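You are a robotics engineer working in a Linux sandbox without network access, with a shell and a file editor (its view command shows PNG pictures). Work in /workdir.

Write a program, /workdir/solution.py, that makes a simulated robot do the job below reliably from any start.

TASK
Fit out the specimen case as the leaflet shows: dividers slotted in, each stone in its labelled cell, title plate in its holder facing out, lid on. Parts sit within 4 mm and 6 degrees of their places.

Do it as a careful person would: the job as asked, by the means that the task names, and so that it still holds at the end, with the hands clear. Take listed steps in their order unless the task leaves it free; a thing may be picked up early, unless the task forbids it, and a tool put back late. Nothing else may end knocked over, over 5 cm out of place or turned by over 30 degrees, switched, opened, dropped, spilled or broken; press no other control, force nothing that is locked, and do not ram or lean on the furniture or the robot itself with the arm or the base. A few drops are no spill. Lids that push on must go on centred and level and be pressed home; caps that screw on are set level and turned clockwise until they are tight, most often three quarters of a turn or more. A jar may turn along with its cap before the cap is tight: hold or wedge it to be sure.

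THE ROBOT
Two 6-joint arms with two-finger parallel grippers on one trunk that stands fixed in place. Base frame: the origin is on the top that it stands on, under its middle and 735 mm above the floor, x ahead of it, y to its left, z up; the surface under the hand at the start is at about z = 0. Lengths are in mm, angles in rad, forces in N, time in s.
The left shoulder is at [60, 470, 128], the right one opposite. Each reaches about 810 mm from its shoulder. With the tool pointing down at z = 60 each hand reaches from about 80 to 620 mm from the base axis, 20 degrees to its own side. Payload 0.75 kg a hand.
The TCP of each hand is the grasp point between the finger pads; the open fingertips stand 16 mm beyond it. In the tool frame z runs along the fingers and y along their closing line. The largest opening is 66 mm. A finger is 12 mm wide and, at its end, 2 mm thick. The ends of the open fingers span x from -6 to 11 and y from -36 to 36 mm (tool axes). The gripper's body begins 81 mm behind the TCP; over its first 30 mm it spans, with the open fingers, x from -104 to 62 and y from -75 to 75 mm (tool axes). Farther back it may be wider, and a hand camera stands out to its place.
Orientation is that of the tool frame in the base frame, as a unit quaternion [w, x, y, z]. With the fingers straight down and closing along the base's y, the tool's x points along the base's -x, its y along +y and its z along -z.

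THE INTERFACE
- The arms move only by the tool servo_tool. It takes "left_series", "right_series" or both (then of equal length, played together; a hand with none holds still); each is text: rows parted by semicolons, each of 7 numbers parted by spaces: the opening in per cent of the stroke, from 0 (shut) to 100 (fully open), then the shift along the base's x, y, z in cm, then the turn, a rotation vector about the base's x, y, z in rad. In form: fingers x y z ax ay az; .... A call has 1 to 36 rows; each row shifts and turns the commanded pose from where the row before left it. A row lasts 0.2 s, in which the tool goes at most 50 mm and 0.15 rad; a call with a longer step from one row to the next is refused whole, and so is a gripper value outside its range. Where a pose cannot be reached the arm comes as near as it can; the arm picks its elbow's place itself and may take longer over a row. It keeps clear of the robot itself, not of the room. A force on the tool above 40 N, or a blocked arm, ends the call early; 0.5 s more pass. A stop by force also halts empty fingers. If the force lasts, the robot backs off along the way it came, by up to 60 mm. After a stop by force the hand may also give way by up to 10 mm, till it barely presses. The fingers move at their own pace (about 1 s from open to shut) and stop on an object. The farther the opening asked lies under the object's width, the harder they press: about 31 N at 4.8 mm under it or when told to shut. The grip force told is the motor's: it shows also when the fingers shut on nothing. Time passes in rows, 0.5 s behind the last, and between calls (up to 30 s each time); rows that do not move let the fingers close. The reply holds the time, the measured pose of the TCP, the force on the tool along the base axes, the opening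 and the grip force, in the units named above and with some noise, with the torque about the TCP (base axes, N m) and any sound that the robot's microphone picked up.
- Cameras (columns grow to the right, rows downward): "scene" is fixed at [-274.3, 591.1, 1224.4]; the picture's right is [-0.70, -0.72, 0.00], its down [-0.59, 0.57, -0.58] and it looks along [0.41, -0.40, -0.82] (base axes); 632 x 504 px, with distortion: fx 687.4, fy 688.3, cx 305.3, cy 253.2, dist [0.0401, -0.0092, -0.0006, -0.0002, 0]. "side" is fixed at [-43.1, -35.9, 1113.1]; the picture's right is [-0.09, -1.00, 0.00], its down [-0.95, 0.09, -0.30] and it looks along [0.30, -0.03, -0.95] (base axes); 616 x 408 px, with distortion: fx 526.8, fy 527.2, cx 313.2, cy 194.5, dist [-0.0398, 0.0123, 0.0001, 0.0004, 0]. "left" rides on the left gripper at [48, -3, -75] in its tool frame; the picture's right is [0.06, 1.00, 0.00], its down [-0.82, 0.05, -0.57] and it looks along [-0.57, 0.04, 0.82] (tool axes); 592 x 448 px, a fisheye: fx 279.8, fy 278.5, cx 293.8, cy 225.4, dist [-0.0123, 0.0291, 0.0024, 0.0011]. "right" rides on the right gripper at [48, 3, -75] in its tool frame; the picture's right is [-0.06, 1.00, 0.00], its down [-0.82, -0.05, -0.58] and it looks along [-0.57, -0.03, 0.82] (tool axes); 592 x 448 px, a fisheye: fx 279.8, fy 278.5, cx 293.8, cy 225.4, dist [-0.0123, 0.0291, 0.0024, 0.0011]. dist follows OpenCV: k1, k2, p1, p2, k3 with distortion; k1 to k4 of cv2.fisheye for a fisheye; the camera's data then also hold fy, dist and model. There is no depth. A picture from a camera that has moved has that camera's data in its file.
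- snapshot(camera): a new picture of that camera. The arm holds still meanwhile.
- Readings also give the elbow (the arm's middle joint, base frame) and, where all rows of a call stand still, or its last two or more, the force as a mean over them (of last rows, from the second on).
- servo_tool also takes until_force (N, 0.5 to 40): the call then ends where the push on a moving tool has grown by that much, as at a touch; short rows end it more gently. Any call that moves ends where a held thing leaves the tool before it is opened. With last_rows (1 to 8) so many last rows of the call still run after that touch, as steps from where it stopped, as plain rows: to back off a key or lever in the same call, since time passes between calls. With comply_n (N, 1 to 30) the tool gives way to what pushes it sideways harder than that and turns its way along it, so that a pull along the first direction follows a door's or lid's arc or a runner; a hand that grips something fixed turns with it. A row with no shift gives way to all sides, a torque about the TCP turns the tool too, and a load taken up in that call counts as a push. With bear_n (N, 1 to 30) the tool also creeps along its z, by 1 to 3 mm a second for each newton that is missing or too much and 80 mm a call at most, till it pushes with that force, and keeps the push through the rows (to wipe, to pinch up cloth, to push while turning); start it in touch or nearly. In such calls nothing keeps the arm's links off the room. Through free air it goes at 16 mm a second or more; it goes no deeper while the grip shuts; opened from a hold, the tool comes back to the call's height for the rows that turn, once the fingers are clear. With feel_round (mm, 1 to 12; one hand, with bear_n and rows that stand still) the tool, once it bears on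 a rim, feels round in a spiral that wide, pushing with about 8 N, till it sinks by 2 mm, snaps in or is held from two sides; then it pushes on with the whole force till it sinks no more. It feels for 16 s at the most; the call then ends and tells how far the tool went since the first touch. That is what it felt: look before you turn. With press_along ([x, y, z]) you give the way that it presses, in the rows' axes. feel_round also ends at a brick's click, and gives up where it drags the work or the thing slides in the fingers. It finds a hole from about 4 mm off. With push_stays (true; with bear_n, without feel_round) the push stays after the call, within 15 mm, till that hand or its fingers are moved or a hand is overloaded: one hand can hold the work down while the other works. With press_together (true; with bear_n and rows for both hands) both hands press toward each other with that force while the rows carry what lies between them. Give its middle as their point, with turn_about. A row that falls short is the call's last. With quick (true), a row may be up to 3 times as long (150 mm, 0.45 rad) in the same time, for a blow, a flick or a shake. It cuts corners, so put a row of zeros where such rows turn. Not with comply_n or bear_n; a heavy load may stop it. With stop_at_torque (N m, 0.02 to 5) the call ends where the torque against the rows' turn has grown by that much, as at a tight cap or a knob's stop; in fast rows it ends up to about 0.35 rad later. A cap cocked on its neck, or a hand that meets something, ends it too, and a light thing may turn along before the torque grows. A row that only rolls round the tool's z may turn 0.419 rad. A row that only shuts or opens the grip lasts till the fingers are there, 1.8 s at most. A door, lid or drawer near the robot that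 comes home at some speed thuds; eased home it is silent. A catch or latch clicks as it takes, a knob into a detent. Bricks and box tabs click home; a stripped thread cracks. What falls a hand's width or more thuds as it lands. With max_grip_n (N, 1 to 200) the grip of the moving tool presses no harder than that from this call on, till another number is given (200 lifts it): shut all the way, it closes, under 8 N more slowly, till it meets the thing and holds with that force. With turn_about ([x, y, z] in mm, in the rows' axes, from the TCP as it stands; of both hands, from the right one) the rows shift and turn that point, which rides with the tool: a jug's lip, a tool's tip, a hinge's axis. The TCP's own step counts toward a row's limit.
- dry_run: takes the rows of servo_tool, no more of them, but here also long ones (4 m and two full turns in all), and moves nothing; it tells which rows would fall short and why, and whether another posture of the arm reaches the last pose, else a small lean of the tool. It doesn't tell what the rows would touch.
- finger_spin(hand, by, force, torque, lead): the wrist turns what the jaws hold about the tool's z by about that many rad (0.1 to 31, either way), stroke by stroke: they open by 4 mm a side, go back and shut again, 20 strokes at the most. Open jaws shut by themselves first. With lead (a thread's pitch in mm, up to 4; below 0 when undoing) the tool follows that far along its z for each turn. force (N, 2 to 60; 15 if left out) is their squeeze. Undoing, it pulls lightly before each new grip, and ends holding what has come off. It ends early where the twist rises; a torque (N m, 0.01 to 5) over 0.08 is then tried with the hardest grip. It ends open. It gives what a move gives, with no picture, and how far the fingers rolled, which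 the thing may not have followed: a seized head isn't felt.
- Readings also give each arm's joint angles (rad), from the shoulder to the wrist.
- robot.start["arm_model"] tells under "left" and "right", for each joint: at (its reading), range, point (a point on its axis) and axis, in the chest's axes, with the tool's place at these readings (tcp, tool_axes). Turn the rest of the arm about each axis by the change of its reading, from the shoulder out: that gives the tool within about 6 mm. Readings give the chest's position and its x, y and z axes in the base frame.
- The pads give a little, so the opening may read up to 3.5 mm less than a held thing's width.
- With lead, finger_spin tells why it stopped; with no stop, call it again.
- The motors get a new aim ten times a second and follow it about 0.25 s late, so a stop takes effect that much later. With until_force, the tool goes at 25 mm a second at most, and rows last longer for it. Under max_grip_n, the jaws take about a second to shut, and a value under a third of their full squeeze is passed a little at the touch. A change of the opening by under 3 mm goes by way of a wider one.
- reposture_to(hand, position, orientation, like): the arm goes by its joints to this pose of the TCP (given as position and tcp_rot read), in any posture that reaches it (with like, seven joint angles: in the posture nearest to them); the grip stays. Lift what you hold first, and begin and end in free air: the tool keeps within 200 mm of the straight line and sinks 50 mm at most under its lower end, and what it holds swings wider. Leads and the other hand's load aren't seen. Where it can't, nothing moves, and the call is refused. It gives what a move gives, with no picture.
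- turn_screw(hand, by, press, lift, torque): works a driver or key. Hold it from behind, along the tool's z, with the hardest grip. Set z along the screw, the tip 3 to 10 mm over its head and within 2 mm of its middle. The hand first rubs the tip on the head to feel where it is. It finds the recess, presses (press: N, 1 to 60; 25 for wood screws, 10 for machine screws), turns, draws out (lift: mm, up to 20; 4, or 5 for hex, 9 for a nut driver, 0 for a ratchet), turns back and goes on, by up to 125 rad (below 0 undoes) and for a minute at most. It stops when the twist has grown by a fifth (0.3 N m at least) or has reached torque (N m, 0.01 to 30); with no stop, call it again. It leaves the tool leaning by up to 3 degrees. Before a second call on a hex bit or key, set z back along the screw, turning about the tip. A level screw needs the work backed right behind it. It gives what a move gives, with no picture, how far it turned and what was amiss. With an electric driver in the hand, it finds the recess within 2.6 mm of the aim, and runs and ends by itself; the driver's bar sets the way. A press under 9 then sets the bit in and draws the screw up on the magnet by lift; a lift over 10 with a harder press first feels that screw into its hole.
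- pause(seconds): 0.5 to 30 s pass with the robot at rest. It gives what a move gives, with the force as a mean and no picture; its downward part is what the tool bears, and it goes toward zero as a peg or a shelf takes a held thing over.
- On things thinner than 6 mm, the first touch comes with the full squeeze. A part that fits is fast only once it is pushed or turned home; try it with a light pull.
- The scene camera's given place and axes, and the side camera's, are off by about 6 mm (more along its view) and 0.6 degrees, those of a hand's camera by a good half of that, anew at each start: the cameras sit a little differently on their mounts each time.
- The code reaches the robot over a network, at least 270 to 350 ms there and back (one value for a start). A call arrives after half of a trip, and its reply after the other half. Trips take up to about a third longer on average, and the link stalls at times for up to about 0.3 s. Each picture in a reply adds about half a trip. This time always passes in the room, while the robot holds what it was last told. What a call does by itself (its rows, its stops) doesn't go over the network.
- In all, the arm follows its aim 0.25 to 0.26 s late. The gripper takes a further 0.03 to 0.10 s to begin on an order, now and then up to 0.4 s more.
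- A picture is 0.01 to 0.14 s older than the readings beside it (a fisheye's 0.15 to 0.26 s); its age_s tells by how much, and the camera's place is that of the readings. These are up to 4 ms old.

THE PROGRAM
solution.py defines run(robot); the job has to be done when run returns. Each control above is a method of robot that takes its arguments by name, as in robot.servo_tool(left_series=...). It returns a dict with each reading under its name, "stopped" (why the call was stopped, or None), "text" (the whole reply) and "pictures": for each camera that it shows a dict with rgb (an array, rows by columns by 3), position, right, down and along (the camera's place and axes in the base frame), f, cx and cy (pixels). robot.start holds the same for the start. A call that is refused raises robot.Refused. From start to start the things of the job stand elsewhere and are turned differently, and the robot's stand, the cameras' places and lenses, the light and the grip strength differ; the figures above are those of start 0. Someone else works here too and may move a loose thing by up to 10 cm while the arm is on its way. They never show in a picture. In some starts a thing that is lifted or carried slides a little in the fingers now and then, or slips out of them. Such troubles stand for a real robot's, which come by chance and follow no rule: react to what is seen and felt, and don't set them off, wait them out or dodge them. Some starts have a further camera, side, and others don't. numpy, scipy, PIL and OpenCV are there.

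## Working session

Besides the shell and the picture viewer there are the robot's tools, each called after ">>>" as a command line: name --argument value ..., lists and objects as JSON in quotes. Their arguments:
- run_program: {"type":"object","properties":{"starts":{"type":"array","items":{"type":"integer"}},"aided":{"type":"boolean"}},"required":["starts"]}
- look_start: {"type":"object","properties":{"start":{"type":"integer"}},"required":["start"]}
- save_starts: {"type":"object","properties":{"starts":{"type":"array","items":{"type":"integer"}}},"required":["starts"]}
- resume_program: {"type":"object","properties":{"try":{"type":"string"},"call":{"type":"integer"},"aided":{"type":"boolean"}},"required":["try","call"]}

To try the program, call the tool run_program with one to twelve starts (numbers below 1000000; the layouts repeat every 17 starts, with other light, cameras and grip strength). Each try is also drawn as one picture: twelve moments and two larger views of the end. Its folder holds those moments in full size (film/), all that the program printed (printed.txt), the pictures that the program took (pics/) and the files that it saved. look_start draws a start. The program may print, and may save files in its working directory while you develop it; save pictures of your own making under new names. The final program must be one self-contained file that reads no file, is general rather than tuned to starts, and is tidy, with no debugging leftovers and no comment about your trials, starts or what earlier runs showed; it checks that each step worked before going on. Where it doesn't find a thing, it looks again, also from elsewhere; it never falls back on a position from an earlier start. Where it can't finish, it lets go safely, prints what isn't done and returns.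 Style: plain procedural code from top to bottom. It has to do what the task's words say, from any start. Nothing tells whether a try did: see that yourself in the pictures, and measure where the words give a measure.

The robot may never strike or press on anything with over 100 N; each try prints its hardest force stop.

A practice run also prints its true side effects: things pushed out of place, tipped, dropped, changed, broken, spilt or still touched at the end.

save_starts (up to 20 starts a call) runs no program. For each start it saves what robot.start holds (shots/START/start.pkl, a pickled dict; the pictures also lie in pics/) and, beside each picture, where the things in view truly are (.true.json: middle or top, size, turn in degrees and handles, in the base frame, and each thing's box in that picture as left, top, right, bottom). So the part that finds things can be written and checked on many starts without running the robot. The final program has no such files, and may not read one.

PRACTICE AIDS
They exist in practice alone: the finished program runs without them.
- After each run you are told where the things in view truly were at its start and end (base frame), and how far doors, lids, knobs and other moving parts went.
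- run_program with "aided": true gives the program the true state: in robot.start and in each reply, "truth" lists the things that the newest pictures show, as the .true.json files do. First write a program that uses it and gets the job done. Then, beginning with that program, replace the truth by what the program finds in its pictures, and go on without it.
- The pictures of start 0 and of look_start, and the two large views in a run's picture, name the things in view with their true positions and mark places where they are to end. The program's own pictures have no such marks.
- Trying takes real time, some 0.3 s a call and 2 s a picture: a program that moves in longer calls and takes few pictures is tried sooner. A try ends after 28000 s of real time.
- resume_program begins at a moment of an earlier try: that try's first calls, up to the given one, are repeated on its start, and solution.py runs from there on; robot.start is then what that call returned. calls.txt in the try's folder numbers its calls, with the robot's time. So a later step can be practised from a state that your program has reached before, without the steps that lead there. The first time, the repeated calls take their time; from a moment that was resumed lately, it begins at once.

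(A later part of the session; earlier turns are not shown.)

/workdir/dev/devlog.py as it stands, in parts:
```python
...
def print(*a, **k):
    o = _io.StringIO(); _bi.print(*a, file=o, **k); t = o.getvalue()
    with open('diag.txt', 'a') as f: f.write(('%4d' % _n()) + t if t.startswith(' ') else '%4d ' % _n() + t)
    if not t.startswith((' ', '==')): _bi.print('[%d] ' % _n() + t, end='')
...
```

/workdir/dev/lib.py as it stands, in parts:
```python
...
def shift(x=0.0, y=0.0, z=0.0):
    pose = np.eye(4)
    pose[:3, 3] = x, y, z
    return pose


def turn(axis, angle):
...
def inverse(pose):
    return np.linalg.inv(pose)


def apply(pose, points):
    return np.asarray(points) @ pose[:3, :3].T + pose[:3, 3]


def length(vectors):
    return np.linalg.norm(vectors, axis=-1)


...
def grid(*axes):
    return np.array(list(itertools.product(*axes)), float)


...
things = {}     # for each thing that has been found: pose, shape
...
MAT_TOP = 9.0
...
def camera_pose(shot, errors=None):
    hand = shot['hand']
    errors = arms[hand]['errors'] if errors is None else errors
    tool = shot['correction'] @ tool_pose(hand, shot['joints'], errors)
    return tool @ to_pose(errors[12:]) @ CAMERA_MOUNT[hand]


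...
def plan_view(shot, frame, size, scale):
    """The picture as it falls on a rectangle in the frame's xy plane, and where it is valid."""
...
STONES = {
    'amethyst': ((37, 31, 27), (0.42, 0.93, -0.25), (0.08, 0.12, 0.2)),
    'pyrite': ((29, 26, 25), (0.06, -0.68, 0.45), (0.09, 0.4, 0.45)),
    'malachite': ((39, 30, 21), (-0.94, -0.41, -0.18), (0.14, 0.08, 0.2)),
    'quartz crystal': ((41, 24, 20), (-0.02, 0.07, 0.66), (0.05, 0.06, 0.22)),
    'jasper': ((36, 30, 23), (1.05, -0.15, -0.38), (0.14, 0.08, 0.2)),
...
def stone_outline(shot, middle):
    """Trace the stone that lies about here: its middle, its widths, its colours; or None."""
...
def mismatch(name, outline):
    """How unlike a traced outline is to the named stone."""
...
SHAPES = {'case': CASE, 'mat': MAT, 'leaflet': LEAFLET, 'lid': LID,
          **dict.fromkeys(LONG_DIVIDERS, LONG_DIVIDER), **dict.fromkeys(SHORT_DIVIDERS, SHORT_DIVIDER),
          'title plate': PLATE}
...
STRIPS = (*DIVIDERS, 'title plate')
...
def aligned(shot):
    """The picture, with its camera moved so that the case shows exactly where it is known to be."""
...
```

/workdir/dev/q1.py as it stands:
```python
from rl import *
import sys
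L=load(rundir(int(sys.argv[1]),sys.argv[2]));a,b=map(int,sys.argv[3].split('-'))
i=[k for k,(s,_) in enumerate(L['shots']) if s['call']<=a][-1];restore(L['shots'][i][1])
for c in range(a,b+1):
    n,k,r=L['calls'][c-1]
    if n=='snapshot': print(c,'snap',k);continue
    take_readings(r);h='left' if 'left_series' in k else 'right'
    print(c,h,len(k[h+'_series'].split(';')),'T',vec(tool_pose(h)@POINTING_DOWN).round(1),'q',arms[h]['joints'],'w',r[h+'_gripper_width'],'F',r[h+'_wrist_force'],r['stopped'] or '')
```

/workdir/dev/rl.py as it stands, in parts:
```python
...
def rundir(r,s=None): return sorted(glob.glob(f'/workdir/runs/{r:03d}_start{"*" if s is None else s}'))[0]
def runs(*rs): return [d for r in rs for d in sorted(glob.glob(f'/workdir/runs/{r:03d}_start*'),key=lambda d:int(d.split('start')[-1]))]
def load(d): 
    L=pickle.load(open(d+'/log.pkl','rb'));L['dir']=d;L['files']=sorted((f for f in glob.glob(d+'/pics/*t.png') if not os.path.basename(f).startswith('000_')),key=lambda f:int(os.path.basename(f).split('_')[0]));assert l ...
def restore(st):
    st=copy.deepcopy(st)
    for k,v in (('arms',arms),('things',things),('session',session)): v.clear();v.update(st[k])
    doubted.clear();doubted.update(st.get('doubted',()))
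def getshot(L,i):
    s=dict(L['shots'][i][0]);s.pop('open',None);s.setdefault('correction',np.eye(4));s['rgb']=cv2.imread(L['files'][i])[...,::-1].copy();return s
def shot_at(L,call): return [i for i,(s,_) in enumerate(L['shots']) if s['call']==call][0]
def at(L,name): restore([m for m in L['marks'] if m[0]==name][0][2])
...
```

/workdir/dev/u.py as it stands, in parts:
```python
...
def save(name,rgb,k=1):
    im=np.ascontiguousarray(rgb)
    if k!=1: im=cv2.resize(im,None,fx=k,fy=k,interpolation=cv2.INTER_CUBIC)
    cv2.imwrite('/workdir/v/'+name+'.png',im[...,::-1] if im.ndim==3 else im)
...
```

```bash
cd /workdir; cat runs/014_start12/table.txt
```

```text
az 0.22 rows z, cols tilt
   3  137  126  116  112  109  105  101
   8  136  126  116  113  111  108  105
  15  133  122  117  116  114  113  111
  25  128  120  119  119  117  118  117
  40  125  120  119  119  117  118  117
  55  122  119  119  119  117  118  117
  70  120  119  119  119  117  117  117
  90   79   79   79   79   79   79   79
 110   79   79   79   79   79   79   79
 130   79   79   79   79   79   79   79
rows roll
-2.9  153  142  132  126  123  121  118
-1.6  175  165  155  145  143  140  136
-0.6  160  150  138  127  123  122  121
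-0.3  146  135  125  117  115  112  110
-0.1  137  127  116  112  109  107  104
 0.1  144  133  122  118  116  113  111
 0.3  150  140  128  124  122  120  117
 0.6  166  155  142  136  133  130  130
 1.6  173  163  153  144  143  139  135
 2.9  149  138  126  118  115  112  110
rows side
-0.6  127  117  116  115  113  112  112
-0.3  129  121  117  115  114  112  110
 0.3  132  122  116  114  112  110  108
 0.6  129  119  115  111  109  108  107
az 0.9 rows z, cols tilt
   3  136  126  116  112  109  105  101
   8  135  126  116  113  112  107  105
  15  133  123  118  116  115  113  110
  25  128  120  120  120  119  119  118
  40  125  120  120  120  119  119  118
  55  122  120  120  120  119  119  118
  70  120  120  120  120  119  119  118
  90   79   79   79   79   79   79   79
 110   79   79   79   79   79   79   79
 130   79   79   79   79   79   79   79
rows roll
-2.9  144  128  117  111  109  107  105
-1.6  176  166  156  147  146  142  138
-0.6  167  157  144  136  134  131  131
-0.3  150  140  129  125  122  121  117
-0.1  144  133  123  119  117  113  110
 0.1  128  118  111  107  104  101   96
 0.3  136  125  114  112  109  106  103
 0.6  153  140  128  124  122  121  119
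 1.6  174  164  155  147  146  142  137
 2.9  153  141  132  125  123  120  117
rows side
-0.6  139  121  116  113  109  107  105
-0.3  133  122  116  114  112  110  108
 0.3  127  119  117  115  114  111  110
 0.6  129  119  115  113  111  111  110
rows az
-0.4  136  125  116  113  111  108  103
-0.2  137  127  116  113  110  108  103
 0.0  136  125  114  111  108  106  102
 0.2  136  126  115  112  109  106  103
 0.4  137  126  117  114  111  108  104
 0.6  133  122  114  111  107  105  101
 0.8  135  126  116  113  111  106  104
 1.0  138  127  118  114  111  108  105
 1.2  133  123  113  109  105  103   99
 1.4  131  121  109  106  104  100   97
 1.6  134  124  112  110  107  104  101
```

```bash
cd /workdir; for s in 6 9 11 12 13 14 15 16; do echo "--- $s"; awk '/carnelian  \(cpu/{f=1} f' runs/012_start$s/diag.txt | cut -c1-150 | awk '/title plate  \(cpu/{print;exit} {print}' | grep -v "cannot be passed" | grep -v "   aligned\|confirm case"; done
```

```text
--- 6
 640 == [640] carnelian  (cpu 99)
 643   confirm title plate 0.68 [ 0.3  0.5  0.  -0.   0.   0.3]
 643   title [0.22 0.15 0.07 0.02 0.02 0.03 0.16 0.19 0.19 0.14 0.02 0.02 0.02 0.02]
 643   options [(3.0, 'right', False)]
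 645   confirm title plate 0.68 [ 0.1  0.4  0.  -0.   0.   0.4]
 647   grip right title plate 3.0 2.0
 653   held by right seen by ['right', 'left'] 0.68 [-0.7 -0.8 -0.9 -0.1 -0.1 -0.2]
 662   at 8 [ 1.  -1.7  8.  -0.2 -0.2 -0.2]
 663   at -1 [-0.8  0.6  0.8 -0.1  0.1  0. ]
 665   held by right seen by ['right', 'left'] 0.53 [-0.9  0.6 -0.1  2.2  3.7  0.4]
 665   ends [ 2.9 -1.4] [-0.1  1.5  0.8  3.5 -2.1  1. ]
 670   seat 0.63 [ 0.5  0.5  1.9 -0.4  0.2  0. ]
 670   title [0.11 0.07 0.05 0.03 0.03 0.02 0.09 0.25 0.25 0.24 0.06 0.02 0.02 0.02]
 670 == [670] title plate  (cpu 101)
--- 9
 577 == [577] carnelian  (cpu 83)
 579   confirm title plate 0.64 [ 0.8 -0.1 -0.  -0.  -0.  -0.2]
 579   title [0.04 0.22 0.21 0.14 0.07 0.02 0.1  0.14 0.16 0.16 0.04 0.01 0.01 0.01]
 579   options [(2.7, 'left', False), (4.0, 'right', False)]
 582   confirm title plate 0.76 [-0.8  0.3  0.   0.   0.   0.1]
 587   grip left title plate 3.0 2.0
 592   held by left seen by ['left', 'right'] 0.67 [-0.6 -0.4  1.   0.1  0.4  0.5]
 600   at 8 [ 0.8  0.1  8.3  0.2 -0.  -0. ]
 601   at -1 [-0.   0.2 -0.4  0.   0.1 -0.2]
 603   held by left seen by ['left', 'right'] 0.6 [-0.7  0.2 -3.3 -0.6 -1.9 -0.9]
 603   ends [-4.7 -2.5] [ 0.6  1.  -3.6 -1.7  0.7 -1.3]
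 608   seat 0.4 [-0.4  0.4  0.1  0.2 -0.1  0.1]
 608   title [0.16 0.42 0.55 0.41 0.31 0.18 0.07 0.03 0.04 0.05 0.03 0.06 0.07 0.09]
 608 == [608] title plate  (cpu 85)
--- 11
 642 == [642] carnelian  (cpu 83)
 644   confirm title plate 0.6 [ 0.8  0.7 -0.  -0.  -0.  -0.1]
 644   title [0.05 0.15 0.22 0.16 0.08 0.02 0.06 0.14 0.16 0.15 0.06 0.01 0.01 0.01]
 644   options [(2.7, 'left', False), (4.6, 'right', False)]
 647   confirm title plate 0.77 [ 0.7 -1.4 -0.   0.  -0.   0.1]
 652   grip left title plate 3.0 1.8
 657   held by left seen by ['left', 'right'] 0.72 [-0.4  0.3  0.8  0.2  0.7  0.3]
 663   at 8 [ 0.4 -0.   8.4 -0.2  0.2 -0.2]
 664   at -1 [ 0.7 -0.2 -0.7  0.1 -0.1 -0. ]
 666   held by left seen by ['left', 'right'] 0.56 [ 0.5 -0.2  0.   0.2 -0.6 -0.1]
 666   ends [-1.1 -0.4] [ 0.5 -0.6 -0.7 -0.5 -0.3 -0.2]
 670   seat 0.51 [-0.6  0.2  0.6 -0.2  0.1  0.1]
 670   title [0.12 0.09 0.05 0.02 0.02 0.02 0.02 0.02 0.08 0.23 0.21 0.21 0.12 0.01]
 670 == [670] title plate  (cpu 85)
--- 12
 603 == [603] carnelian  (cpu 79)
 605   confirm title plate 0.71 [ 0.9  0.3 -0.  -0.  -0.  -0.1]
 605   title [0.04 0.2  0.18 0.12 0.04 0.02 0.12 0.15 0.16 0.13 0.02 0.   0.01 0.  ]
 605   options [(2.7, 'left', False), (4.4, 'right', False)]
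 608   confirm title plate 0.71 [-0.4 -0.9  0.   0.  -0.   0.7]
 613   grip left title plate 3.0 1.9
 614 == [614] title plate  (cpu 80)
--- 13
 634 == [634] carnelian  (cpu 84)
 636   confirm title plate 0.66 [ 0.8  0.2 -0.  -0.  -0.  -0.1]
 636   title [0.06 0.17 0.13 0.07 0.01 0.02 0.14 0.17 0.18 0.15 0.02 0.01 0.01 0.01]
 636   options [(2.7, 'left', False), (4.3, 'right', False)]
 639   confirm title plate 0.67 [-0.3 -0.3  0.   0.  -0.   0.3]
 644   grip left title plate 3.0 2.0
 649   held by left seen by ['left', 'right'] 0.67 [ 0.8 -0.1  1.3  0.1  0.2  0.1]
 657   at 8 [ 0.5 -1.2  8.3 -0.1 -0.1 -0. ]
 658   at -1 [-0.  -0.3 -0.8 -0.2  0.  -0. ]
 660   held by left seen by ['left', 'right'] 0.66 [-0.8  0.4 -0.3 -0.8 -0.3  0.4]
 660   ends [-1.3 -0.6] [ 0.3  0.5 -1.  -0.5  0.8  0.3]
 665   seat 0.67 [-0.7  0.2  2.   0.1  2.5  0. ]
 665   title [0.15 0.11 0.05 0.02 0.03 0.03 0.03 0.11 0.2  0.19 0.17 0.05 0.02 0.02]
 665 == [665] title plate  (cpu 87)
--- 14
 519 == [519] carnelian  (cpu 74)
 522   confirm title plate 0.6 [ 0.6  0.1 -0.  -0.  -0.  -0.1]
 522   title [0.05 0.21 0.19 0.14 0.07 0.02 0.12 0.16 0.16 0.17 0.04 0.01 0.01 0.02]
 522   options [(2.7, 'left', False), (4.4, 'right', False)]
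 525   confirm title plate 0.82 [-0.1 -0.4  0.   0.  -0.   0.2]
 527   grip left title plate 3.0 1.9
 532   held by left seen by ['left', 'right'] 0.66 [-0.5  0.4 -0.4 -0.3 -1.1  0.1]
 537   at 8 [ 1.  -0.6  8.5 -0.1 -0.2 -0. ]
 538   at -1 [ 0.9 -1.  -1.2 -0.   0.   0.1]
 540   held by left seen by ['left', 'right'] 0.69 [-0.9 -0.3  0.6 -0.1  1.8  0.4]
 540   ends [ 0.4 -1.7] [ 0.6 -0.1 -0.6  1.7  0.1  0.7]
 545   seat 0.74 [-0.8 -1.   2.4 -0.1  2.4  0. ]
 545   title [0.13 0.1  0.05 0.02 0.02 0.02 0.03 0.12 0.17 0.16 0.11 0.01 0.01 0.01]
 545 == [545] title plate  (cpu 76)
--- 15
 361 == [361] carnelian  (cpu 64)
 363   confirm title plate 0.64 [ 1.1 -0.   0.   0.  -0.   0. ]
 363   title [0.05 0.11 0.22 0.17 0.09 0.03 0.07 0.14 0.14 0.13 0.05 0.02 0.02 0.02]
 363   options [(2.8, 'right', False)]
 365   confirm title plate 0.78 [-0.5 -1.3 -0.  -0.  -0.  -0.1]
 368   grip right title plate 3.0 1.9
 373   held by right seen by ['right', 'left'] 0.61 [ 0.5 -0.4  0.4 -0.  -0.7  0.1]
 382   at 8 [ 0.6 -0.9  8.2 -0.1  0.1  0.2]
 383   at -1 [ 1.1  0.6  2.3  0.3 -0.3 -0.1]
 385   held by right seen by ['right', 'left'] 0.56 [ 0.3  0.6  0.3 -1.3 -2.6 -0.3]
 385   ends [1.3 4. ] [ 1.7  0.3  2.6 -2.2  1.  -0.8]
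 386 title plate: the title plate does not go into its holder
 392   held by right seen by ['right', 'left'] 0.46 [-1.  -0.4  0.8  0.2  0.1  0.3]
 401   at 8 [ 1.2  0.1  7.3 -0.1 -0.1 -0. ]
 402   at -1 [-0.2  1.7 -1.7  0.1  0.1  0.3]
 404   held by right seen by ['right', 'left'] 0.63 [ 0.4  0.3 -1.1  0.1 -3.2  0.1]
 404   ends [-4.6 -0.8] [ 0.2  1.3 -2.7 -3.1 -0.  -0. ]
 409   seat 0.37 [ 0.2 -0.9 -0.7 -0.6  0.  -0.1]
 409   title [0.21 0.3  0.32 0.26 0.22 0.14 0.09 0.05 0.04 0.04 0.03 0.04 0.07 0.07]
 409 == [409] title plate  (cpu 67)
--- 16
 589 == [589] carnelian  (cpu 81)
 591   confirm title plate 0.71 [ 0.6  0.4 -0.   0.  -0.   0.2]
 591   title [0.06 0.23 0.17 0.11 0.05 0.02 0.16 0.17 0.2  0.17 0.02 0.01 0.01 0.01]
 591   options [(2.7, 'left', False), (4.4, 'right', False)]
 594   confirm title plate 0.81 [-0.  -0.6  0.   0.  -0.   0.2]
 596   grip left title plate 3.0 2.0
 601   held by left seen by ['left', 'right'] 0.73 [-1.2  0.3  0.8  0.2  0.5  0.1]
 608   at 8 [ 0.6 -0.9  8.6 -0.1  0.1 -0.1]
 609   at -1 [ 0.9 -1.6  4.8 -0.7 -0.4 -0.1]
 611   held by left seen by ['left', 'right'] 0.7 [-0.1 -0.2  0.8 -1.7 -0.7  0.6]
 611   ends [4.6 6.4] [ 0.6 -1.5  5.5 -1.5  1.3  0.4]
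 612 title plate: the title plate does not go into its holder
 613 == [613] title plate  (cpu 83)
```

```bash
cd /workdir/dev && export OMP_NUM_THREADS=1; cat > p3.py <<'E'
from rl import *
import sys
ims=[]
for d in runs(int(sys.argv[1])):
    L=load(d);ms={m[0]:m for m in L['marks']}
    if 'title plate' not in ms: continue
    c=ms['title plate'][1]
    i=[k for k,(s,_) in enumerate(L['shots']) if s['call']<=c][-1];restore(ms['title plate'][2]);s=getshot(L,i)
    try: s=aligned(s)
    except Trouble: pass
    F=things['case']['pose']@shift(-106,0,14)@turn('z',-np.pi/2)@turn('x',-np.pi/2)
    im=plan_view(s,F,(110,64),.2)[0];im=np.uint8(255*(im/255).clip(0,1)**.55)
    for y in (-35,35): cv2.line(im,(int((55+y)*5),0),(int((55+y)*5),25),(255,0,0))
    for z in (27,17.5): cv2.line(im,(0,int((32-(z-14))*5)),(60,int((32-(z-14))*5)),(255,0,0))
    ims.append(cv2.putText(im,d[-8:]+' %d'%s['call'],(5,310),0,.6,(255,0,255),2))
u.save('a',u.grid(ims,3))
E
python p3.py 12 >/dev/null; python q1.py 12 16 604-613; python q1.py 12 12 612-614
```

```text
604 snap {'camera': 'left'}
605 left 7 T [290.5  43.9  78.6   5.8  -6.5 -90.5] q [-1.09  0.44  1.44  0.06  1.22  0.45] w 2.0 F [-3.4, 5.1, -1.8] 
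606 left 4 T [293.6  44.   78.8   5.3  -6.5 -90.6] q [-1.08  0.45  1.43  0.05  1.22  0.47] w 2.0 F [-4.4, 5.7, -1.0] 
607 left 4 T [293.7  44.3  78.9   5.5  -6.5 -90.6] q [-1.08  0.45  1.43  0.05  1.22  0.47] w 2.0 F [-2.2, 0.9, -0.3] 
608 left 4 T [293.7  44.2  78.7   5.5  -6.5 -90.7] q [-1.08  0.45  1.43  0.05  1.22  0.47] w 2.0 F [-1.5, -1.1, -0.4] 
609 left 17 T [293.7  43.7  74.8   5.4  -7.4 -90.6] q [-1.08  0.44  1.45  0.06  1.19  0.46] w 2.0 F [-5.4, 7.2, 2.9] 
610 snap {'camera': 'left'}
611 snap {'camera': 'right'}
612 left 9 T [293.3  45.8  78.8   5.8  -6.4 -90.5] q [-1.08  0.44  1.44  0.06  1.22  0.46] w 2.0 F [-3.6, 4.5, -3.2] 
613 left 9 T [294.7  44.8 112.3   6.   -6.8 -90.8] q [-1.08  0.41  1.37  0.06  1.31  0.48] w 2.0 F [0.6, -2.7, -1.1] 
612 left 4 T [250.8 -32.2  46.9   0.1   0.3 -89.9] q [-1.22  0.73  1.06  0.04  1.38  0.33] w 23.5 F [-2.2, 4.8, -1.8] 
613 left 4 T [251.2 -32.7  47.    0.1   0.1 -89.9] q [-1.22  0.73  1.06  0.04  1.37  0.33] w 1.9 F [2.9, -7.7, 1.0] 
614 left 11 T [251.2 -32.7 107.5   0.3   0.6 -89.9] q [-1.22  0.7   0.91  0.04  1.56  0.33] w 1.9 F [-2.9, 6.5, -4.0] 
```

View /workdir/v/a.png

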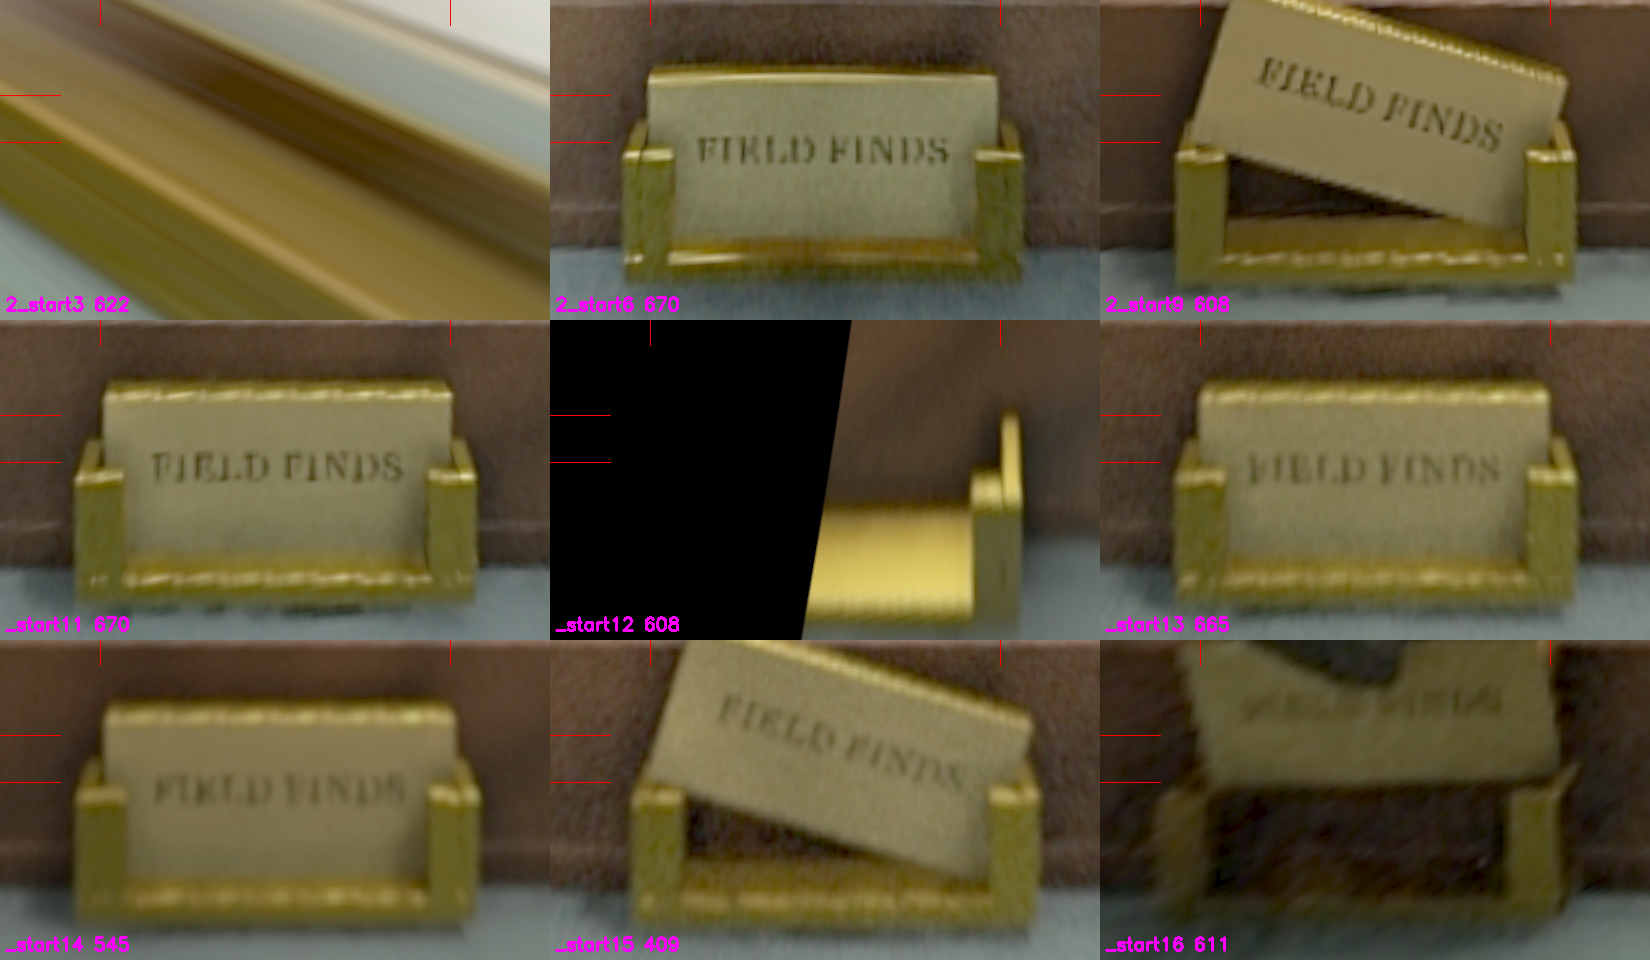

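```bash
cd /workdir/dev && export OMP_NUM_THREADS=1; python q1.py 12 6 246-248 | cut -c1-200; python q1.py 12 6 372-375| cut -c1-200; python q1.py 12 13 577-580| cut -c1-200; python q1.py 12 13 669-672| cut -c1-200; cd ..; for s in 3 9 13 14; do echo "--- $s"; grep -B7 "does not go into its slots" runs/012_start$s/diag.txt | grep -v aligned | cut -c1-130; done
```

```text
246 left 4 T [102.9  62.   20.5   0.    0.   -7.6] q [-1.48  0.36  1.81  0.02  0.93 -1.33] w 49.9 F [-1.6, 3.7, 0.4] 
247 left 4 T [103.   61.7  20.6   0.    0.   -7.6] q [-1.48  0.36  1.81  0.02  0.93 -1.33] w 27.5 F [0.0, 5.0, 0.0] 
248 left 11 T [102.6  59.6  94.1  -0.2   0.2  -8. ] q [-1.48  0.25  1.7   0.02  1.15 -1.32] w 0.0 F [0.8, -4.0, 2.1] stopped in row 11 (left hand): the held thing left the tool; the commanded pose is 
372 snap {'camera': 'left'}
373 left 11 T [ 63.4 156.6  21.6   0.1   0.1   7.6] q [-1.57  0.1   2.2   0.02  0.8  -1.68] w 51.0 F [-0.7, 6.4, -0.8] 
374 left 4 T [ 63.5 156.4  21.8   0.1   0.2   7.5] q [-1.57  0.1   2.2   0.02  0.8  -1.68] w 29.3 F [-0.6, 5.0, -0.1] 
375 left 11 T [ 63.5 154.6  95.2  -0.7   0.1   7.4] q [-1.57 -0.05  2.09  0.02  1.04 -1.68] w 0.0 F [-0.9, -2.7, 3.0] stopped in row 10 (left hand): the held thing left the tool; the commanded pose is
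577 right 4 T [ 578.  -326.4   20.3   -0.     0.   149.9] q [ 0.28  0.76  1.09 -0.02  1.29 -2.32] w 55.7 F [-5.1, -0.8, -2.0] 
578 right 4 T [ 578.6 -327.    20.6   -0.2    0.2  150. ] q [ 0.28  0.76  1.09 -0.02  1.29 -2.32] w 34.8 F [1.7, 1.4, 0.0] 
579 right 11 T [ 578.5 -327.4   93.     0.2    0.4  150. ] q [ 0.28  0.71  0.94 -0.02  1.49 -2.32] w 34.8 F [3.3, 0.9, -1.5] 
580 right 23 T [ 542.2 -214.7  135.9   -0.2    0.5  157.9] q [ 0.5   0.75  0.72 -0.02  1.67 -2.24] w 0.0 F [6.6, 2.9, 2.5] stopped in row 9 (right hand): the held thing left the tool; the commanded po
669 left 4 T [469.9 430.6  41.8  -0.2   0.4  79.3] q [-0.09  0.33  1.77  0.    1.05 -1.45] w 38.1 F [-0.2, 0.4, -0.6] 
670 left 4 T [469.7 430.5  41.2  -0.4   0.2  79.3] q [-0.09  0.33  1.78  0.    1.05 -1.45] w 38.1 F [3.3, 0.4, -0.2] 
671 left 4 T [469.1 430.6  41.6  -0.1   0.5  79.3] q [-0.09  0.33  1.77  0.    1.06 -1.45] w 19.1 F [0.9, -0.7, -0.8] 
672 left 11 T [467.1 431.  106.7   0.1   0.6  79.2] q [-0.09  0.23  1.68  0.    1.25 -1.45] w 0.0 F [-3.9, 1.3, -0.3] stopped in row 10 (left hand): the held thing left the tool; the commanded pose is
--- 3
 263   held by right seen by ['right', 'left'] 0.75 [-2.2  0.9  0.4  0.5  0.3 -0.1]
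 267   at 44 [ 0.8  0.8 44.7  0.1 -0.1  0.1]
 268   at 20 [ 0.5 -0.5 22.2 -0.1 -0.1 -0.2]
 269   held by right seen by ['left'] 0.83 [-0.5 -0.   0.7 -0.  -5.7 -0. ]
 269   ends [13.2 32.5]
 269 third short divider: the third short divider does not go into its slots
--- 9
 175   held by right seen by ['left'] 0.85 [ 0.   0.   0.1  0.   0.1 -0. ]
 175   ends [19.  18.6]
 176   at -2 [-0.1  0.6  3.3  0.2 -0.1 -0.3]
 177   held by right seen by ['left'] 0.84 [-0.1  0.   0.4  0.  -0.5 -0. ]
 177   ends [3.1 4.1]
 177 second short divider: the second short divider does not go into its slots
--
 183   held by right seen by ['right', 'left'] 0.83 [-0.2  0.8 -1.3 -0.2  0.2 -0.1]
 185   at 44 [ 0.3  0.2 42.8  0.1 -0.1 -0.1]
 186   at 20 [ 0.8  1.6 32.   0.6 -0.8  0.1]
 187   held by right seen by ['left'] 0.81 [ 0.1 -0.   0.1  0.  -0.8  0. ]
 187   ends [32.1 32.2]
 187 second short divider: the second short divider does not go into its slots
--- 13
  92   held by left seen by ['left', 'right'] 0.69 [-0.3 -0.6 -0.9 -0.4 -0.1  0. ]
  95   at 44 [ 0.1  0.2 44.1  0.  -0.1 -0.1]
  96   at 20 [-0.6  0.5 23.1 -0.1 -0.2 -0. ]
  97   held by left seen by ['right'] 0.83 [-0.8 -0.  -0.4  0.   5.8 -0. ]
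  97   ends [35.7  9.8]
  97 first long divider: the first long divider does not go into its slots
--
 153   held by left seen by ['left', 'right'] 0.75 [-1.7  0.7 -0.9  0.1  1.3  0.3]
 156   at 44 [ 0.5 -0.  43.9 -0.1  0.1  0. ]
 157   at 20 [ 0.8 -3.8 34.6 -1.2 -1.3 -0.5]
 158   held by left seen by ['right'] 0.69 [-0.2  0.  -0.8  0.   0.7  0. ]
 158   ends [32.8 34.7]
 158 first short divider: the first short divider does not go into its slots
--
 189   held by right seen by ['left'] 0.65 [-0.1 -0.   0.1  0.  -0.2 -0. ]
 189   ends [14.6 15.2]
 190   at -2 [ 0.5  0.5  4.9  0.4 -0.2 -0.2]
 191   held by right seen by ['left'] 0.71 [-0.1  0.  -0.3  0.  -0.1 -0. ]
 191   ends [4.8 4.5]
 191 second short divider: the second short divider does not go into its slots
--- 14
  95   held by left seen by ['left', 'right'] 0.67 [-1.1 -0.1 -1.5 -0.5  0.1  0. ]
  98   at 44 [-0.1 -0.7 43.4 -0.   0.1 -0.2]
  99   at 20 [ 0.5  0.4 20.8 -0.   0.3  0.2]
 100   held by left seen by ['right'] 0.75 [-0.5  0.   0.7 -0.   4.5  0. ]
 100   ends [31.5 11.5]
 100 first long divider: the first long divider does not go into its slots
```

```bash
cd /workdir; grep -A75 "== .*amethyst  (" runs/012_start9/diag.txt | awk '/pyrite  \(cpu/{print;exit} {print}' | cut -c1-150; echo;  grep -A75 "== .*amethyst  (" runs/012_start13/diag.txt | awk '/pyrite  \(cpu/{print;exit} {print}' | cut -c1-150; grep -h "confirm pyrite" runs/01[12]*/diag.txt | awk '{printf "%s ",$4}'; echo; grep -h "confirm [a-z ]* [0-9.]*$" runs/01[12]*/diag.txt | awk '$NF>3.5{printf "%s:%s ",$3,$NF}';grep -h "confirm.*None" runs/01[12]*/diag.txt
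```

```text
 239 == [239] amethyst  (cpu 48)
 239   options [(10.3, 'right', True)]
 241   confirm pyrite 7.4
 241 pyrite: the pyrite is not where it was
 257   pyrite 7.1 next 7.9/0.0 [ 341. -119.   22.]
 257   options [(10.3, 'right', True)]
 259   confirm pyrite 7.1
 259 pyrite: the pyrite is not where it was
 276   pyrite 7.2 next 7.2/0.0 [ 341. -119.   22.]
 276   options [(10.2, 'right', True)]
 278   confirm pyrite 7.2
 278 pyrite: the pyrite is not where it was
 354   pyrite 7.1 next 8.0/0.0 [ 340. -121.   22.]
 354   options [(11.0, 'right', True)]
 357   confirm pyrite 5.5
 357   options [(9.9, 'right', True)]
 361   grip right pyrite 26.6 23.4
 366   options [(2.6, 'left', False)]
 369   confirm pyrite 2.2
 369   options [(2.5, 'left', False)]
 374   grip left pyrite 26.1 0.0
 375 pyrite: the fingers did not close on the pyrite
 391   pyrite 3.2 next 8.0/0.0 [ 141. -112.   12.]
 391   options [(3.5, 'left', False)]
 394   confirm pyrite 2.6
 394   options [(3.4, 'left', False)]
 397   grip left pyrite 26.6 22.2
 400   confirm case 0.84 [ 0.1 -0.1  0.2 -0.   0.  -0.1]
 404   at [-1.1  0.2 -0.7  0.1  0.1 -0. ] 1.0
 407   aligned 0.83 [ 0.1  0.1  0.5 -0.   0.1  0.1]
 407 == [407] pyrite  (cpu 64)

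 258 == [258] amethyst  (cpu 49)
 258   options [(14.8, 'left', False), (9.9, 'right', True)]
 260   confirm pyrite 2.5
 260   options [(10.1, 'right', True)]
 263   grip right pyrite 27.5 22.4
 268   options [(2.4, 'left', False)]
 271   confirm pyrite 3.3
 271   options [(2.4, 'left', False)]
 274   grip left pyrite 26.1 0.0
 275 pyrite: the fingers did not close on the pyrite
 284   pyrite 2.4 next 8.0/0.0 [160. 120.  12.]
 284   options [(2.6, 'left', False)]
 286   confirm pyrite 3.8
 286   options [(2.6, 'left', False)]
 288   grip left pyrite 26.5 22.2
 291   confirm case 0.73 [ 0.2  0.5  0.1 -0.1 -0.1  0. ]
 295   at [-2.1  0.4 -1.   0.3  0.4 -0.1] 1.0
 298   aligned 0.77 [-0.1 -0.3 -0.  -0.  -0.  -0.1]
 298 == [298] pyrite  (cpu 54)
2.3 1.9 6.0 5.9 2.3 3.0 None 1.9 2.2 2.0 2.2 2.2 2.5 3.3 3.8 2.5 3.8 3.2 2.1 2.1 None None 2.2 2.1 2.1 2.2 6.8 3.4 3.7 3.2 3.6 2.3 3.1 3.1 3.4 2.8 7.4 7.1 7.2 5.5 2.2 2.6 
pyrite:6.0 pyrite:5.9 pyrite:3.8 pyrite:3.8 rose:5.2 sea:5.6 pyrite:6.8 pyrite:3.7 pyrite:3.6 pyrite:7.4 pyrite:7.1 pyrite:7.2 pyrite:5.5  325   confirm pyrite None
 289   confirm pyrite None
 306   confirm pyrite None
```

```bash
cd /workdir/dev && export OMP_NUM_THREADS=1; cat > s1.py <<'E'
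from rl import *
import re,collections
data=collections.defaultdict(list);tiles=collections.defaultdict(list)
for d in runs(11,12):
    L=load(d);seen=collections.Counter()
    for line in open(d+'/diag.txt'):
        m=re.match(r'\s*(\d+)   confirm ([a-z ]+) ([\d.]+|None)$',line.rstrip())
        if not m or m.group(2) not in STONES: continue
        n=m.group(2);seen[n]+=1
        if seen[n]>2 and not(n=='pyrite' and seen[n]%2): continue
        i=shot_at(L,int(m.group(1)));restore(L['shots'][i][1]);s=getshot(L,i)
        o=stone_outline(s,things[n]['pose'][:3,3])
        if o is None: continue
        data[n].append(np.r_[o['tone'],o['widths'].max(),o['widths'].min(),o['closed'],mismatch(n,o),min(mismatch(k,o) for k in STONES if k!=n),o['spread']])
        if n=='pyrite' or mismatch(n,o)>3:
            im=plan_view(s,shift(*o['middle']),(66,66),.4)[0].astype(np.uint8);cv2.polylines(im,[np.int32((o['hull']+33)/.4)],True,(255,0,0))
            tiles[0].append(cv2.putText(im,'%s %.1f'%(d.split('start')[1],mismatch(n,o)),(2,14),0,.45,(255,0,255)))
for n in STONES:
    a=np.array(data[n]);print('%-15s'%n,len(a),'mean',a.mean(0)[:6],'sd',a.std(0)[:5],'max mis %.1f min margin %.1f'%(a[:,6].max(),(a[:,7]-a[:,6]).min()))
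print(np.array(data['pyrite']))
u.save('a',u.grid(tiles[0],9))
E
python s1.py
```

```text
amethyst        18 mean [ 0.45  0.91 -0.45 37.28 30.37  1.55] sd [0.02 0.03 0.16 1.73 1.27] max mis 2.7 min margin 9.9
pyrite          30 mean [ 0.08 -0.66  0.3  34.96 27.27  1.41] sd [0.08 0.28 0.53 1.96 1.29] max mis 7.4 min margin -2.6
malachite       12 mean [-0.96 -0.41 -0.37 41.46 29.95  1.53] sd [0.03 0.04 0.1  3.4  0.65] max mis 2.0 min margin 13.0
quartz crystal  11 mean [-0.04  0.07  0.78 45.39 25.02  1.4 ] sd [0.03 0.01 0.13 1.83 0.78] max mis 2.0 min margin 2.6
jasper          19 mean [ 1.07 -0.17 -0.42 36.16 29.09  1.57] sd [0.03 0.02 0.13 1.75 0.75] max mis 1.8 min margin 12.8
ammonite        14 mean [ 0.26 -0.27 -0.01 41.04 38.8   1.49] sd [0.03 0.05 0.14 1.39 0.65] max mis 2.7 min margin 7.5
sodalite        10 mean [-0.37  0.73 -0.03 35.62 29.6   1.65] sd [0.04 0.07 0.08 0.81 0.37] max mis 1.3 min margin 9.8
sulphur         11 mean [ 0.05 -1.05  0.33 37.66 30.67  1.6 ] sd [0.01 0.07 0.21 1.69 0.95] max mis 2.5 min margin 2.0
obsidian        14 mean [-0.02  0.11 -1.16 35.98 26.7   1.41] sd [0.02 0.03 0.18 2.43 2.56] max mis 2.4 min margin 6.0
rose quartz     10 mean [ 0.25  0.15  0.56 37.34 28.27  1.39] sd [0.07 0.02 0.23 3.39 0.65] max mis 5.2 min margin 3.2
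sea urchin      7 mean [-0.05  0.04  0.29 38.19 35.78  1.13] sd [0.01 0.02 0.26 1.72 0.4 ] max mis 5.6 min margin 2.2
carnelian       10 mean [ 0.6  -0.87  0.   38.7  26.31  1.52] sd [0.05 0.06 0.11 0.78 0.63] max mis 2.4 min margin 7.5
[[ 0.16 -0.91 -0.19 40.   29.74  1.16  6.    4.87  0.02  0.12  0.17]
 [-0.13 -0.29  0.97 36.5  29.5   1.36  5.9  10.44  0.08  0.25  0.35]
 [ 0.09 -0.8   0.39 35.5  26.12  1.5   2.3   2.31  0.05  0.13  0.32]
 [ 0.1  -0.82  0.66 34.5  27.05  1.3   2.32  2.94  0.04  0.08  0.27]
 [ 0.11 -0.82  0.39 33.5  26.03  1.43  1.94  2.67  0.06  0.15  0.48]
 [ 0.13 -0.89 -0.04 39.19 30.51  1.34  6.78  4.16  0.02  0.18  0.17]
 [-0.01 -0.15  0.79 32.5  25.56  1.32  3.4   6.37  0.01  0.18  0.08]
 [-0.01 -0.11  0.74 32.5  27.5   1.26  3.68  6.49  0.01  0.16  0.07]
 [-0.01 -0.16  0.72 32.5  27.84  1.29  3.59  7.35  0.01  0.17  0.07]
 [-0.01 -0.2   0.69 32.5  25.6   1.25  3.14  7.33  0.02  0.2   0.09]
 [ 0.14 -0.82 -0.05 36.   26.56  1.59  3.38  4.14  0.04  0.09  0.18]
 [ 0.1  -0.8   0.21 36.5  26.53  1.71  2.77  2.7   0.02  0.08  0.21]
 [ 0.23 -0.81 -1.04 37.   29.01  1.4   7.43  8.72  0.08  0.11  0.27]
 [ 0.21 -0.89 -1.   36.85 29.18  1.35  7.06  8.73  0.07  0.11  0.27]
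 [ 0.22 -0.87 -1.01 36.36 29.17  1.38  7.18  8.63  0.07  0.11  0.23]
 [ 0.07 -0.75  0.38 35.5  26.13  1.39  2.2   2.42  0.06  0.21  0.37]
 [ 0.12 -0.84  0.13 35.85 26.88  1.49  3.03  3.34  0.03  0.06  0.17]
 [ 0.02 -0.54  0.61 32.   26.03  1.31  1.91  5.76  0.04  0.23  0.15]
 [ 0.06 -0.68  0.45 32.86 27.86  1.37  2.19  2.77  0.05  0.2   0.19]
 [ 0.06 -0.61  0.46 32.5  28.01  1.34  2.18  3.39  0.03  0.2   0.14]
 [ 0.13 -0.84  0.4  36.35 27.53  1.56  2.52  2.42  0.05  0.08  0.3 ]
 [ 0.01 -0.2   0.82 35.   26.08  1.42  3.31  6.06  0.04  0.26  0.26]
 [ 0.18 -0.84 -0.23 33.5  26.46  1.47  3.85  4.86  0.03  0.03  0.13]
 [ 0.08 -0.8   0.57 36.5  26.95  1.57  2.51  2.29  0.03  0.11  0.23]
 [-0.01 -0.12  0.84 35.   26.44  1.37  3.83  4.36  0.05  0.25  0.27]
 [ 0.14 -0.85  0.16 33.5  27.06  1.44  3.21  4.48  0.02  0.04  0.36]
 [ 0.1  -0.83  0.49 34.5  26.9   1.51  2.12  2.12  0.05  0.11  0.29]
 [ 0.09 -0.82  0.55 34.5  26.85  1.51  2.08  2.22  0.04  0.11  0.25]
 [ 0.09 -0.83  0.53 35.   26.46  1.51  2.16  2.33  0.04  0.11  0.25]
 [ 0.09 -0.82  0.53 34.5  26.51  1.51  2.05  2.28  0.05  0.12  0.25]]
```

View /workdir/v/a.png

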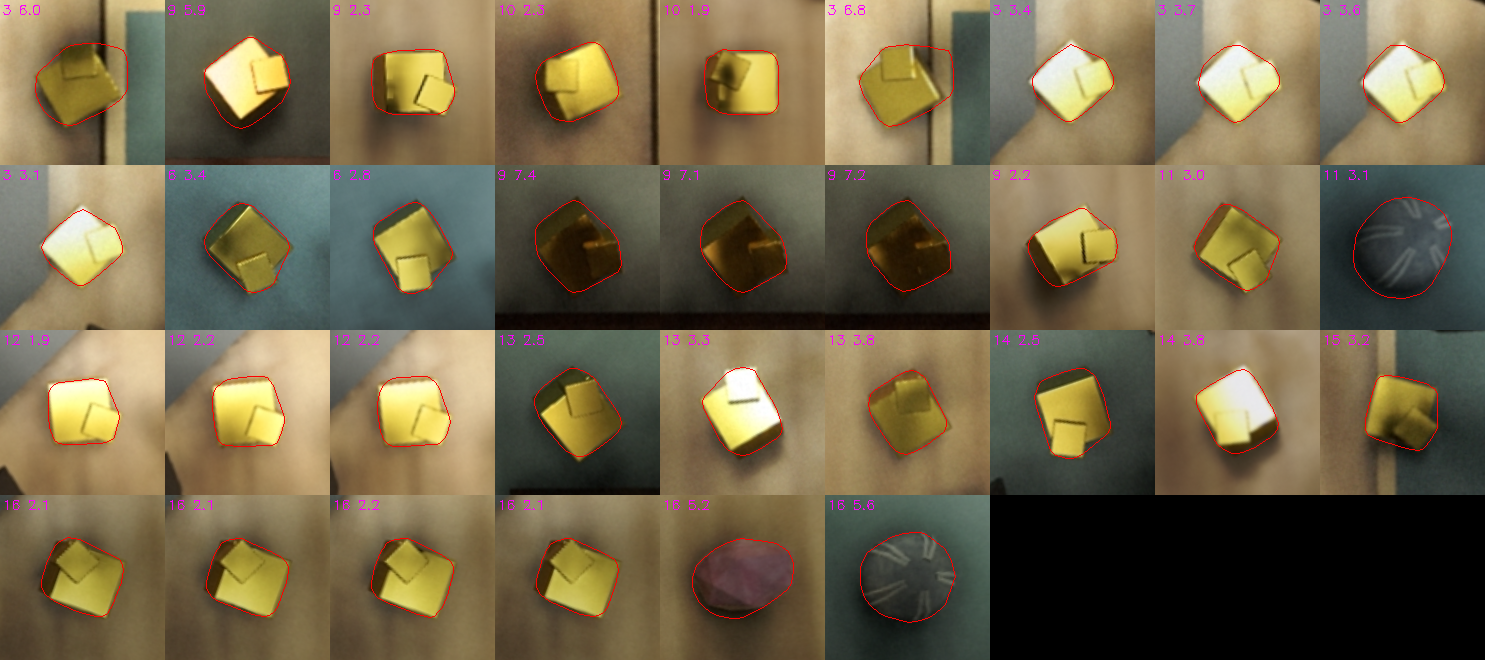

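```bash
cd /workdir; for d in runs/01[12]_start*; do awk '/explored/{exit} / next /{n=$2; for(i=2;i<=NF;i++) if($i=="next"){c=$(i-1);x=$(i+1)}; if (n~/pyrite|sulph|quartz|sea|rose/) printf "%s %s(%s)  ",substr(n,1,4),c,x} END{print ""}' $d/diag.txt; done; for n in amethyst pyrite malachite quartz jasper ammonite sodalite sulphur obsidian rose sea carnelian; do echo -n "$n: "; grep -h "grip [a-z]* $n" runs/01[12]*/diag.txt | awk '$NF>1{printf "%s/%s ",$(NF-1),$NF}'; echo; done
```

```text
pyri 2.8(6.5/4.0)  quar 0.5(6.6/4.7)  sulp 1.2(4.0/6.5)  rose 0.8(6.0/6.7)  sea 0.2(4.7/6.4)  
pyri 6.6(5.1/7.9)  quar 0.3(5.9/5.2)  sulp 0.7(7.9/5.1)  rose 0.4(6.6/5.7)  sea 0.4(5.2/6.7)  
pyri 6.2(5.3/4.4)  quar 1.3(6.9/7.5)  sulp 0.3(4.4/5.3)  rose 0.7(8.0/6.0)  sea 3.0(7.5/8.8)  
pyri 2.4(5.1/5.2)  quar 1.0(6.8/8.6)  sulp 0.6(5.2/5.1)  rose 0.4(5.8/6.4)  sea 0.8(8.0/5.8)  
pyri 4.0(5.4/5.5)  quar 0.1(5.5/5.7)  sulp 2.0(8.0/6.5)  rose 0.2(7.2/5.4)  sea 1.2(5.7/6.9)  
pyri 5.3(6.5/6.1)  quar -0.1(4.1/6.7)  sulp 2.2(6.1/7.1)  rose 0.5(5.8/6.5)  sea -0.3(6.7/4.1)  
pyri 4.1(5.5/4.2)  quar 0.3(6.3/6.6)  sulp 1.4(4.2/5.5)  rose 0.7(6.2/6.4)  sea 0.5(6.6/6.2)  
pyri 4.1(5.1/4.4)  quar 0.5(4.8/6.2)  sulp 0.8(4.4/5.1)  rose 0.6(6.0/6.7)  sea 0.1(6.2/4.8)  
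pyri 2.3(5.0/5.7)  quar 0.3(7.3/4.8)  sulp 0.6(5.7/5.0)  rose 0.5(6.0/6.9)  sea 1.8(4.8/7.3)  
pyri 6.8(5.2/7.8)  quar -0.1(7.3/5.8)  sulp 0.8(7.8/5.2)  rose 0.9(7.2/8.3)  sea 0.2(5.8/7.3)  
pyri 4.9(5.4/7.3)  quar -0.0(5.0/6.4)  sulp 0.5(7.3/5.4)  rose 0.1(6.5/5.7)  sea -0.0(6.4/5.0)  
pyri 6.8(5.2/4.8)  quar 1.2(4.8/7.6)  sulp 0.2(4.8/5.2)  rose 0.7(6.9/6.3)  sea 0.5(7.6/4.8)  
amethyst: 30.5/28.6 29.5/28.2 30.0/28.1 31.4/28.1 30.5/28.0 29.9/28.0 29.5/28.2 29.9/28.2 30.0/28.1 28.9/28.3 29.5/27.8 29.5/28.1 29.4/28.4 29.9/28.3 30.9/28.4 30.4/28.1 
pyrite: 27.0/22.3 26.0/22.3 29.7/25.7 29.5/23.0 26.1/22.6 26.9/22.4 28.0/26.2 26.6/22.1 27.5/22.4 26.5/22.2 26.9/22.4 26.4/22.0 27.1/22.4 26.6/22.7 26.5/22.9 26.6/23.4 26.6/22.2 
malachite: 29.5/27.7 31.0/26.9 29.0/27.6 29.5/27.6 29.5/27.9 30.0/27.6 30.0/27.5 30.0/27.5 29.5/27.4 30.0/27.5 30.0/27.7 31.4/26.9 
quartz: 24.7/21.8 24.2/21.4 24.7/21.6 24.9/21.6 24.5/21.8 25.6/21.7 24.4/21.6 23.9/21.8 26.6/21.4 24.4/21.6 26.4/21.6 24.4/21.4 
jasper: 28.5/26.2 29.0/26.4 30.0/24.2 27.6/24.2 27.5/23.8 27.5/24.2 27.5/23.8 27.5/24.6 29.0/26.4 29.0/26.4 29.7/26.6 28.5/26.4 30.0/26.4 28.5/26.4 29.9/26.5 30.4/27.3 28.0/26.7 30.0/26.3 29.5/26.4 28.5/26.1 28.5/26.1 
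ammonite: 38.5/36.0 39.5/35.8 38.0/36.2 38.5/36.0 38.5/36.5 39.0/36.3 38.3/36.1 40.0/36.1 39.0/36.3 38.8/35.9 39.5/36.2 37.5/36.4 39.5/36.3 38.5/36.1 38.0/35.9 38.0/35.9 
sodalite: 29.9/26.9 29.9/26.8 29.5/26.9 29.9/28.2 29.5/27.2 29.8/27.0 29.9/27.0 29.0/27.2 29.0/27.3 29.5/27.3 
sulphur: 31.3/29.1 30.0/29.2 30.5/28.3 30.9/29.3 32.0/29.3 29.9/29.2 30.5/29.0 31.8/29.2 30.5/29.3 28.5/25.7 31.4/28.5 
obsidian: 25.9/24.8 25.3/25.0 25.1/24.7 26.1/25.2 25.6/25.1 26.1/24.9 27.5/25.5 28.5/25.1 25.6/25.2 26.0/24.8 26.1/25.3 35.3/34.3 
rose: 27.5/26.5 29.0/26.6 28.0/27.8 27.5/27.7 28.3/27.0 28.4/27.5 29.8/26.7 29.0/26.8 28.0/28.1 
sea: 36.0/34.7 36.2/34.2 34.9/34.6 36.0/34.8 36.0/34.5 35.0/34.6 35.8/34.6 35.4/34.8 36.0/34.4 36.5/34.5 34.0/34.3 
carnelian: 26.1/23.6 25.9/23.4 27.0/23.3 27.5/35.4 26.0/23.6 25.7/35.4 25.6/23.5 26.1/23.4 26.1/23.5 27.0/23.4 
```

```bash
cd /workdir/dev && export OMP_NUM_THREADS=1; cat > r1.py <<'E'
from rl import *
ims=[]
L=load(rundir(12,15));at(L,'explored');P={n:things[n]['pose'].copy() for n in STRIPS}
at(L,'lid');S=[getshot(L,i) for i in range(len(L['shots']))]
for n in ('first long divider','first short divider','title plate'):
    c=[m[1] for m in L['marks'] if m[0]==n][0]
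    F=P[n].copy();F[2,3]=MAT_TOP
    later=[s for s in S if s['call']>c-14]
    for off,slant in ((.7*SHAPES[n]['boxes'][0,3]*(n!='title plate'),0),):
      G=F@shift(off)
      ok=[s for s in later if plan_view(s,G,(64,40),2)[1].all()]
      sc=lambda s:length(camera_pose(s)[:3,3]-G[:3,3])
      for s in sorted(ok,key=sc)[:3]:
        im=np.uint8(255*(plan_view(s,G,(70,50),.14)[0]/255)**.6);e=apply(inverse(G),camera_pose(s)[:3,3])
        for x in range(-30,31,10): cv2.line(im,(int((x+35)/.14),0),(int((x+35)/.14),15),(255,0,0))
        for y in range(-20,21,10): cv2.line(im,(0,int((y+25)/.14)),(15,int((y+25)/.14)),(255,0,0))
        ims.append(cv2.putText(im,'%s %d eye %s'%(n[6:11],s['call'],e.round()),(5,340),0,.6,(255,0,255),2))
u.save('a',u.grid(ims,3))
E
python r1.py
```

```text
(no output)
```

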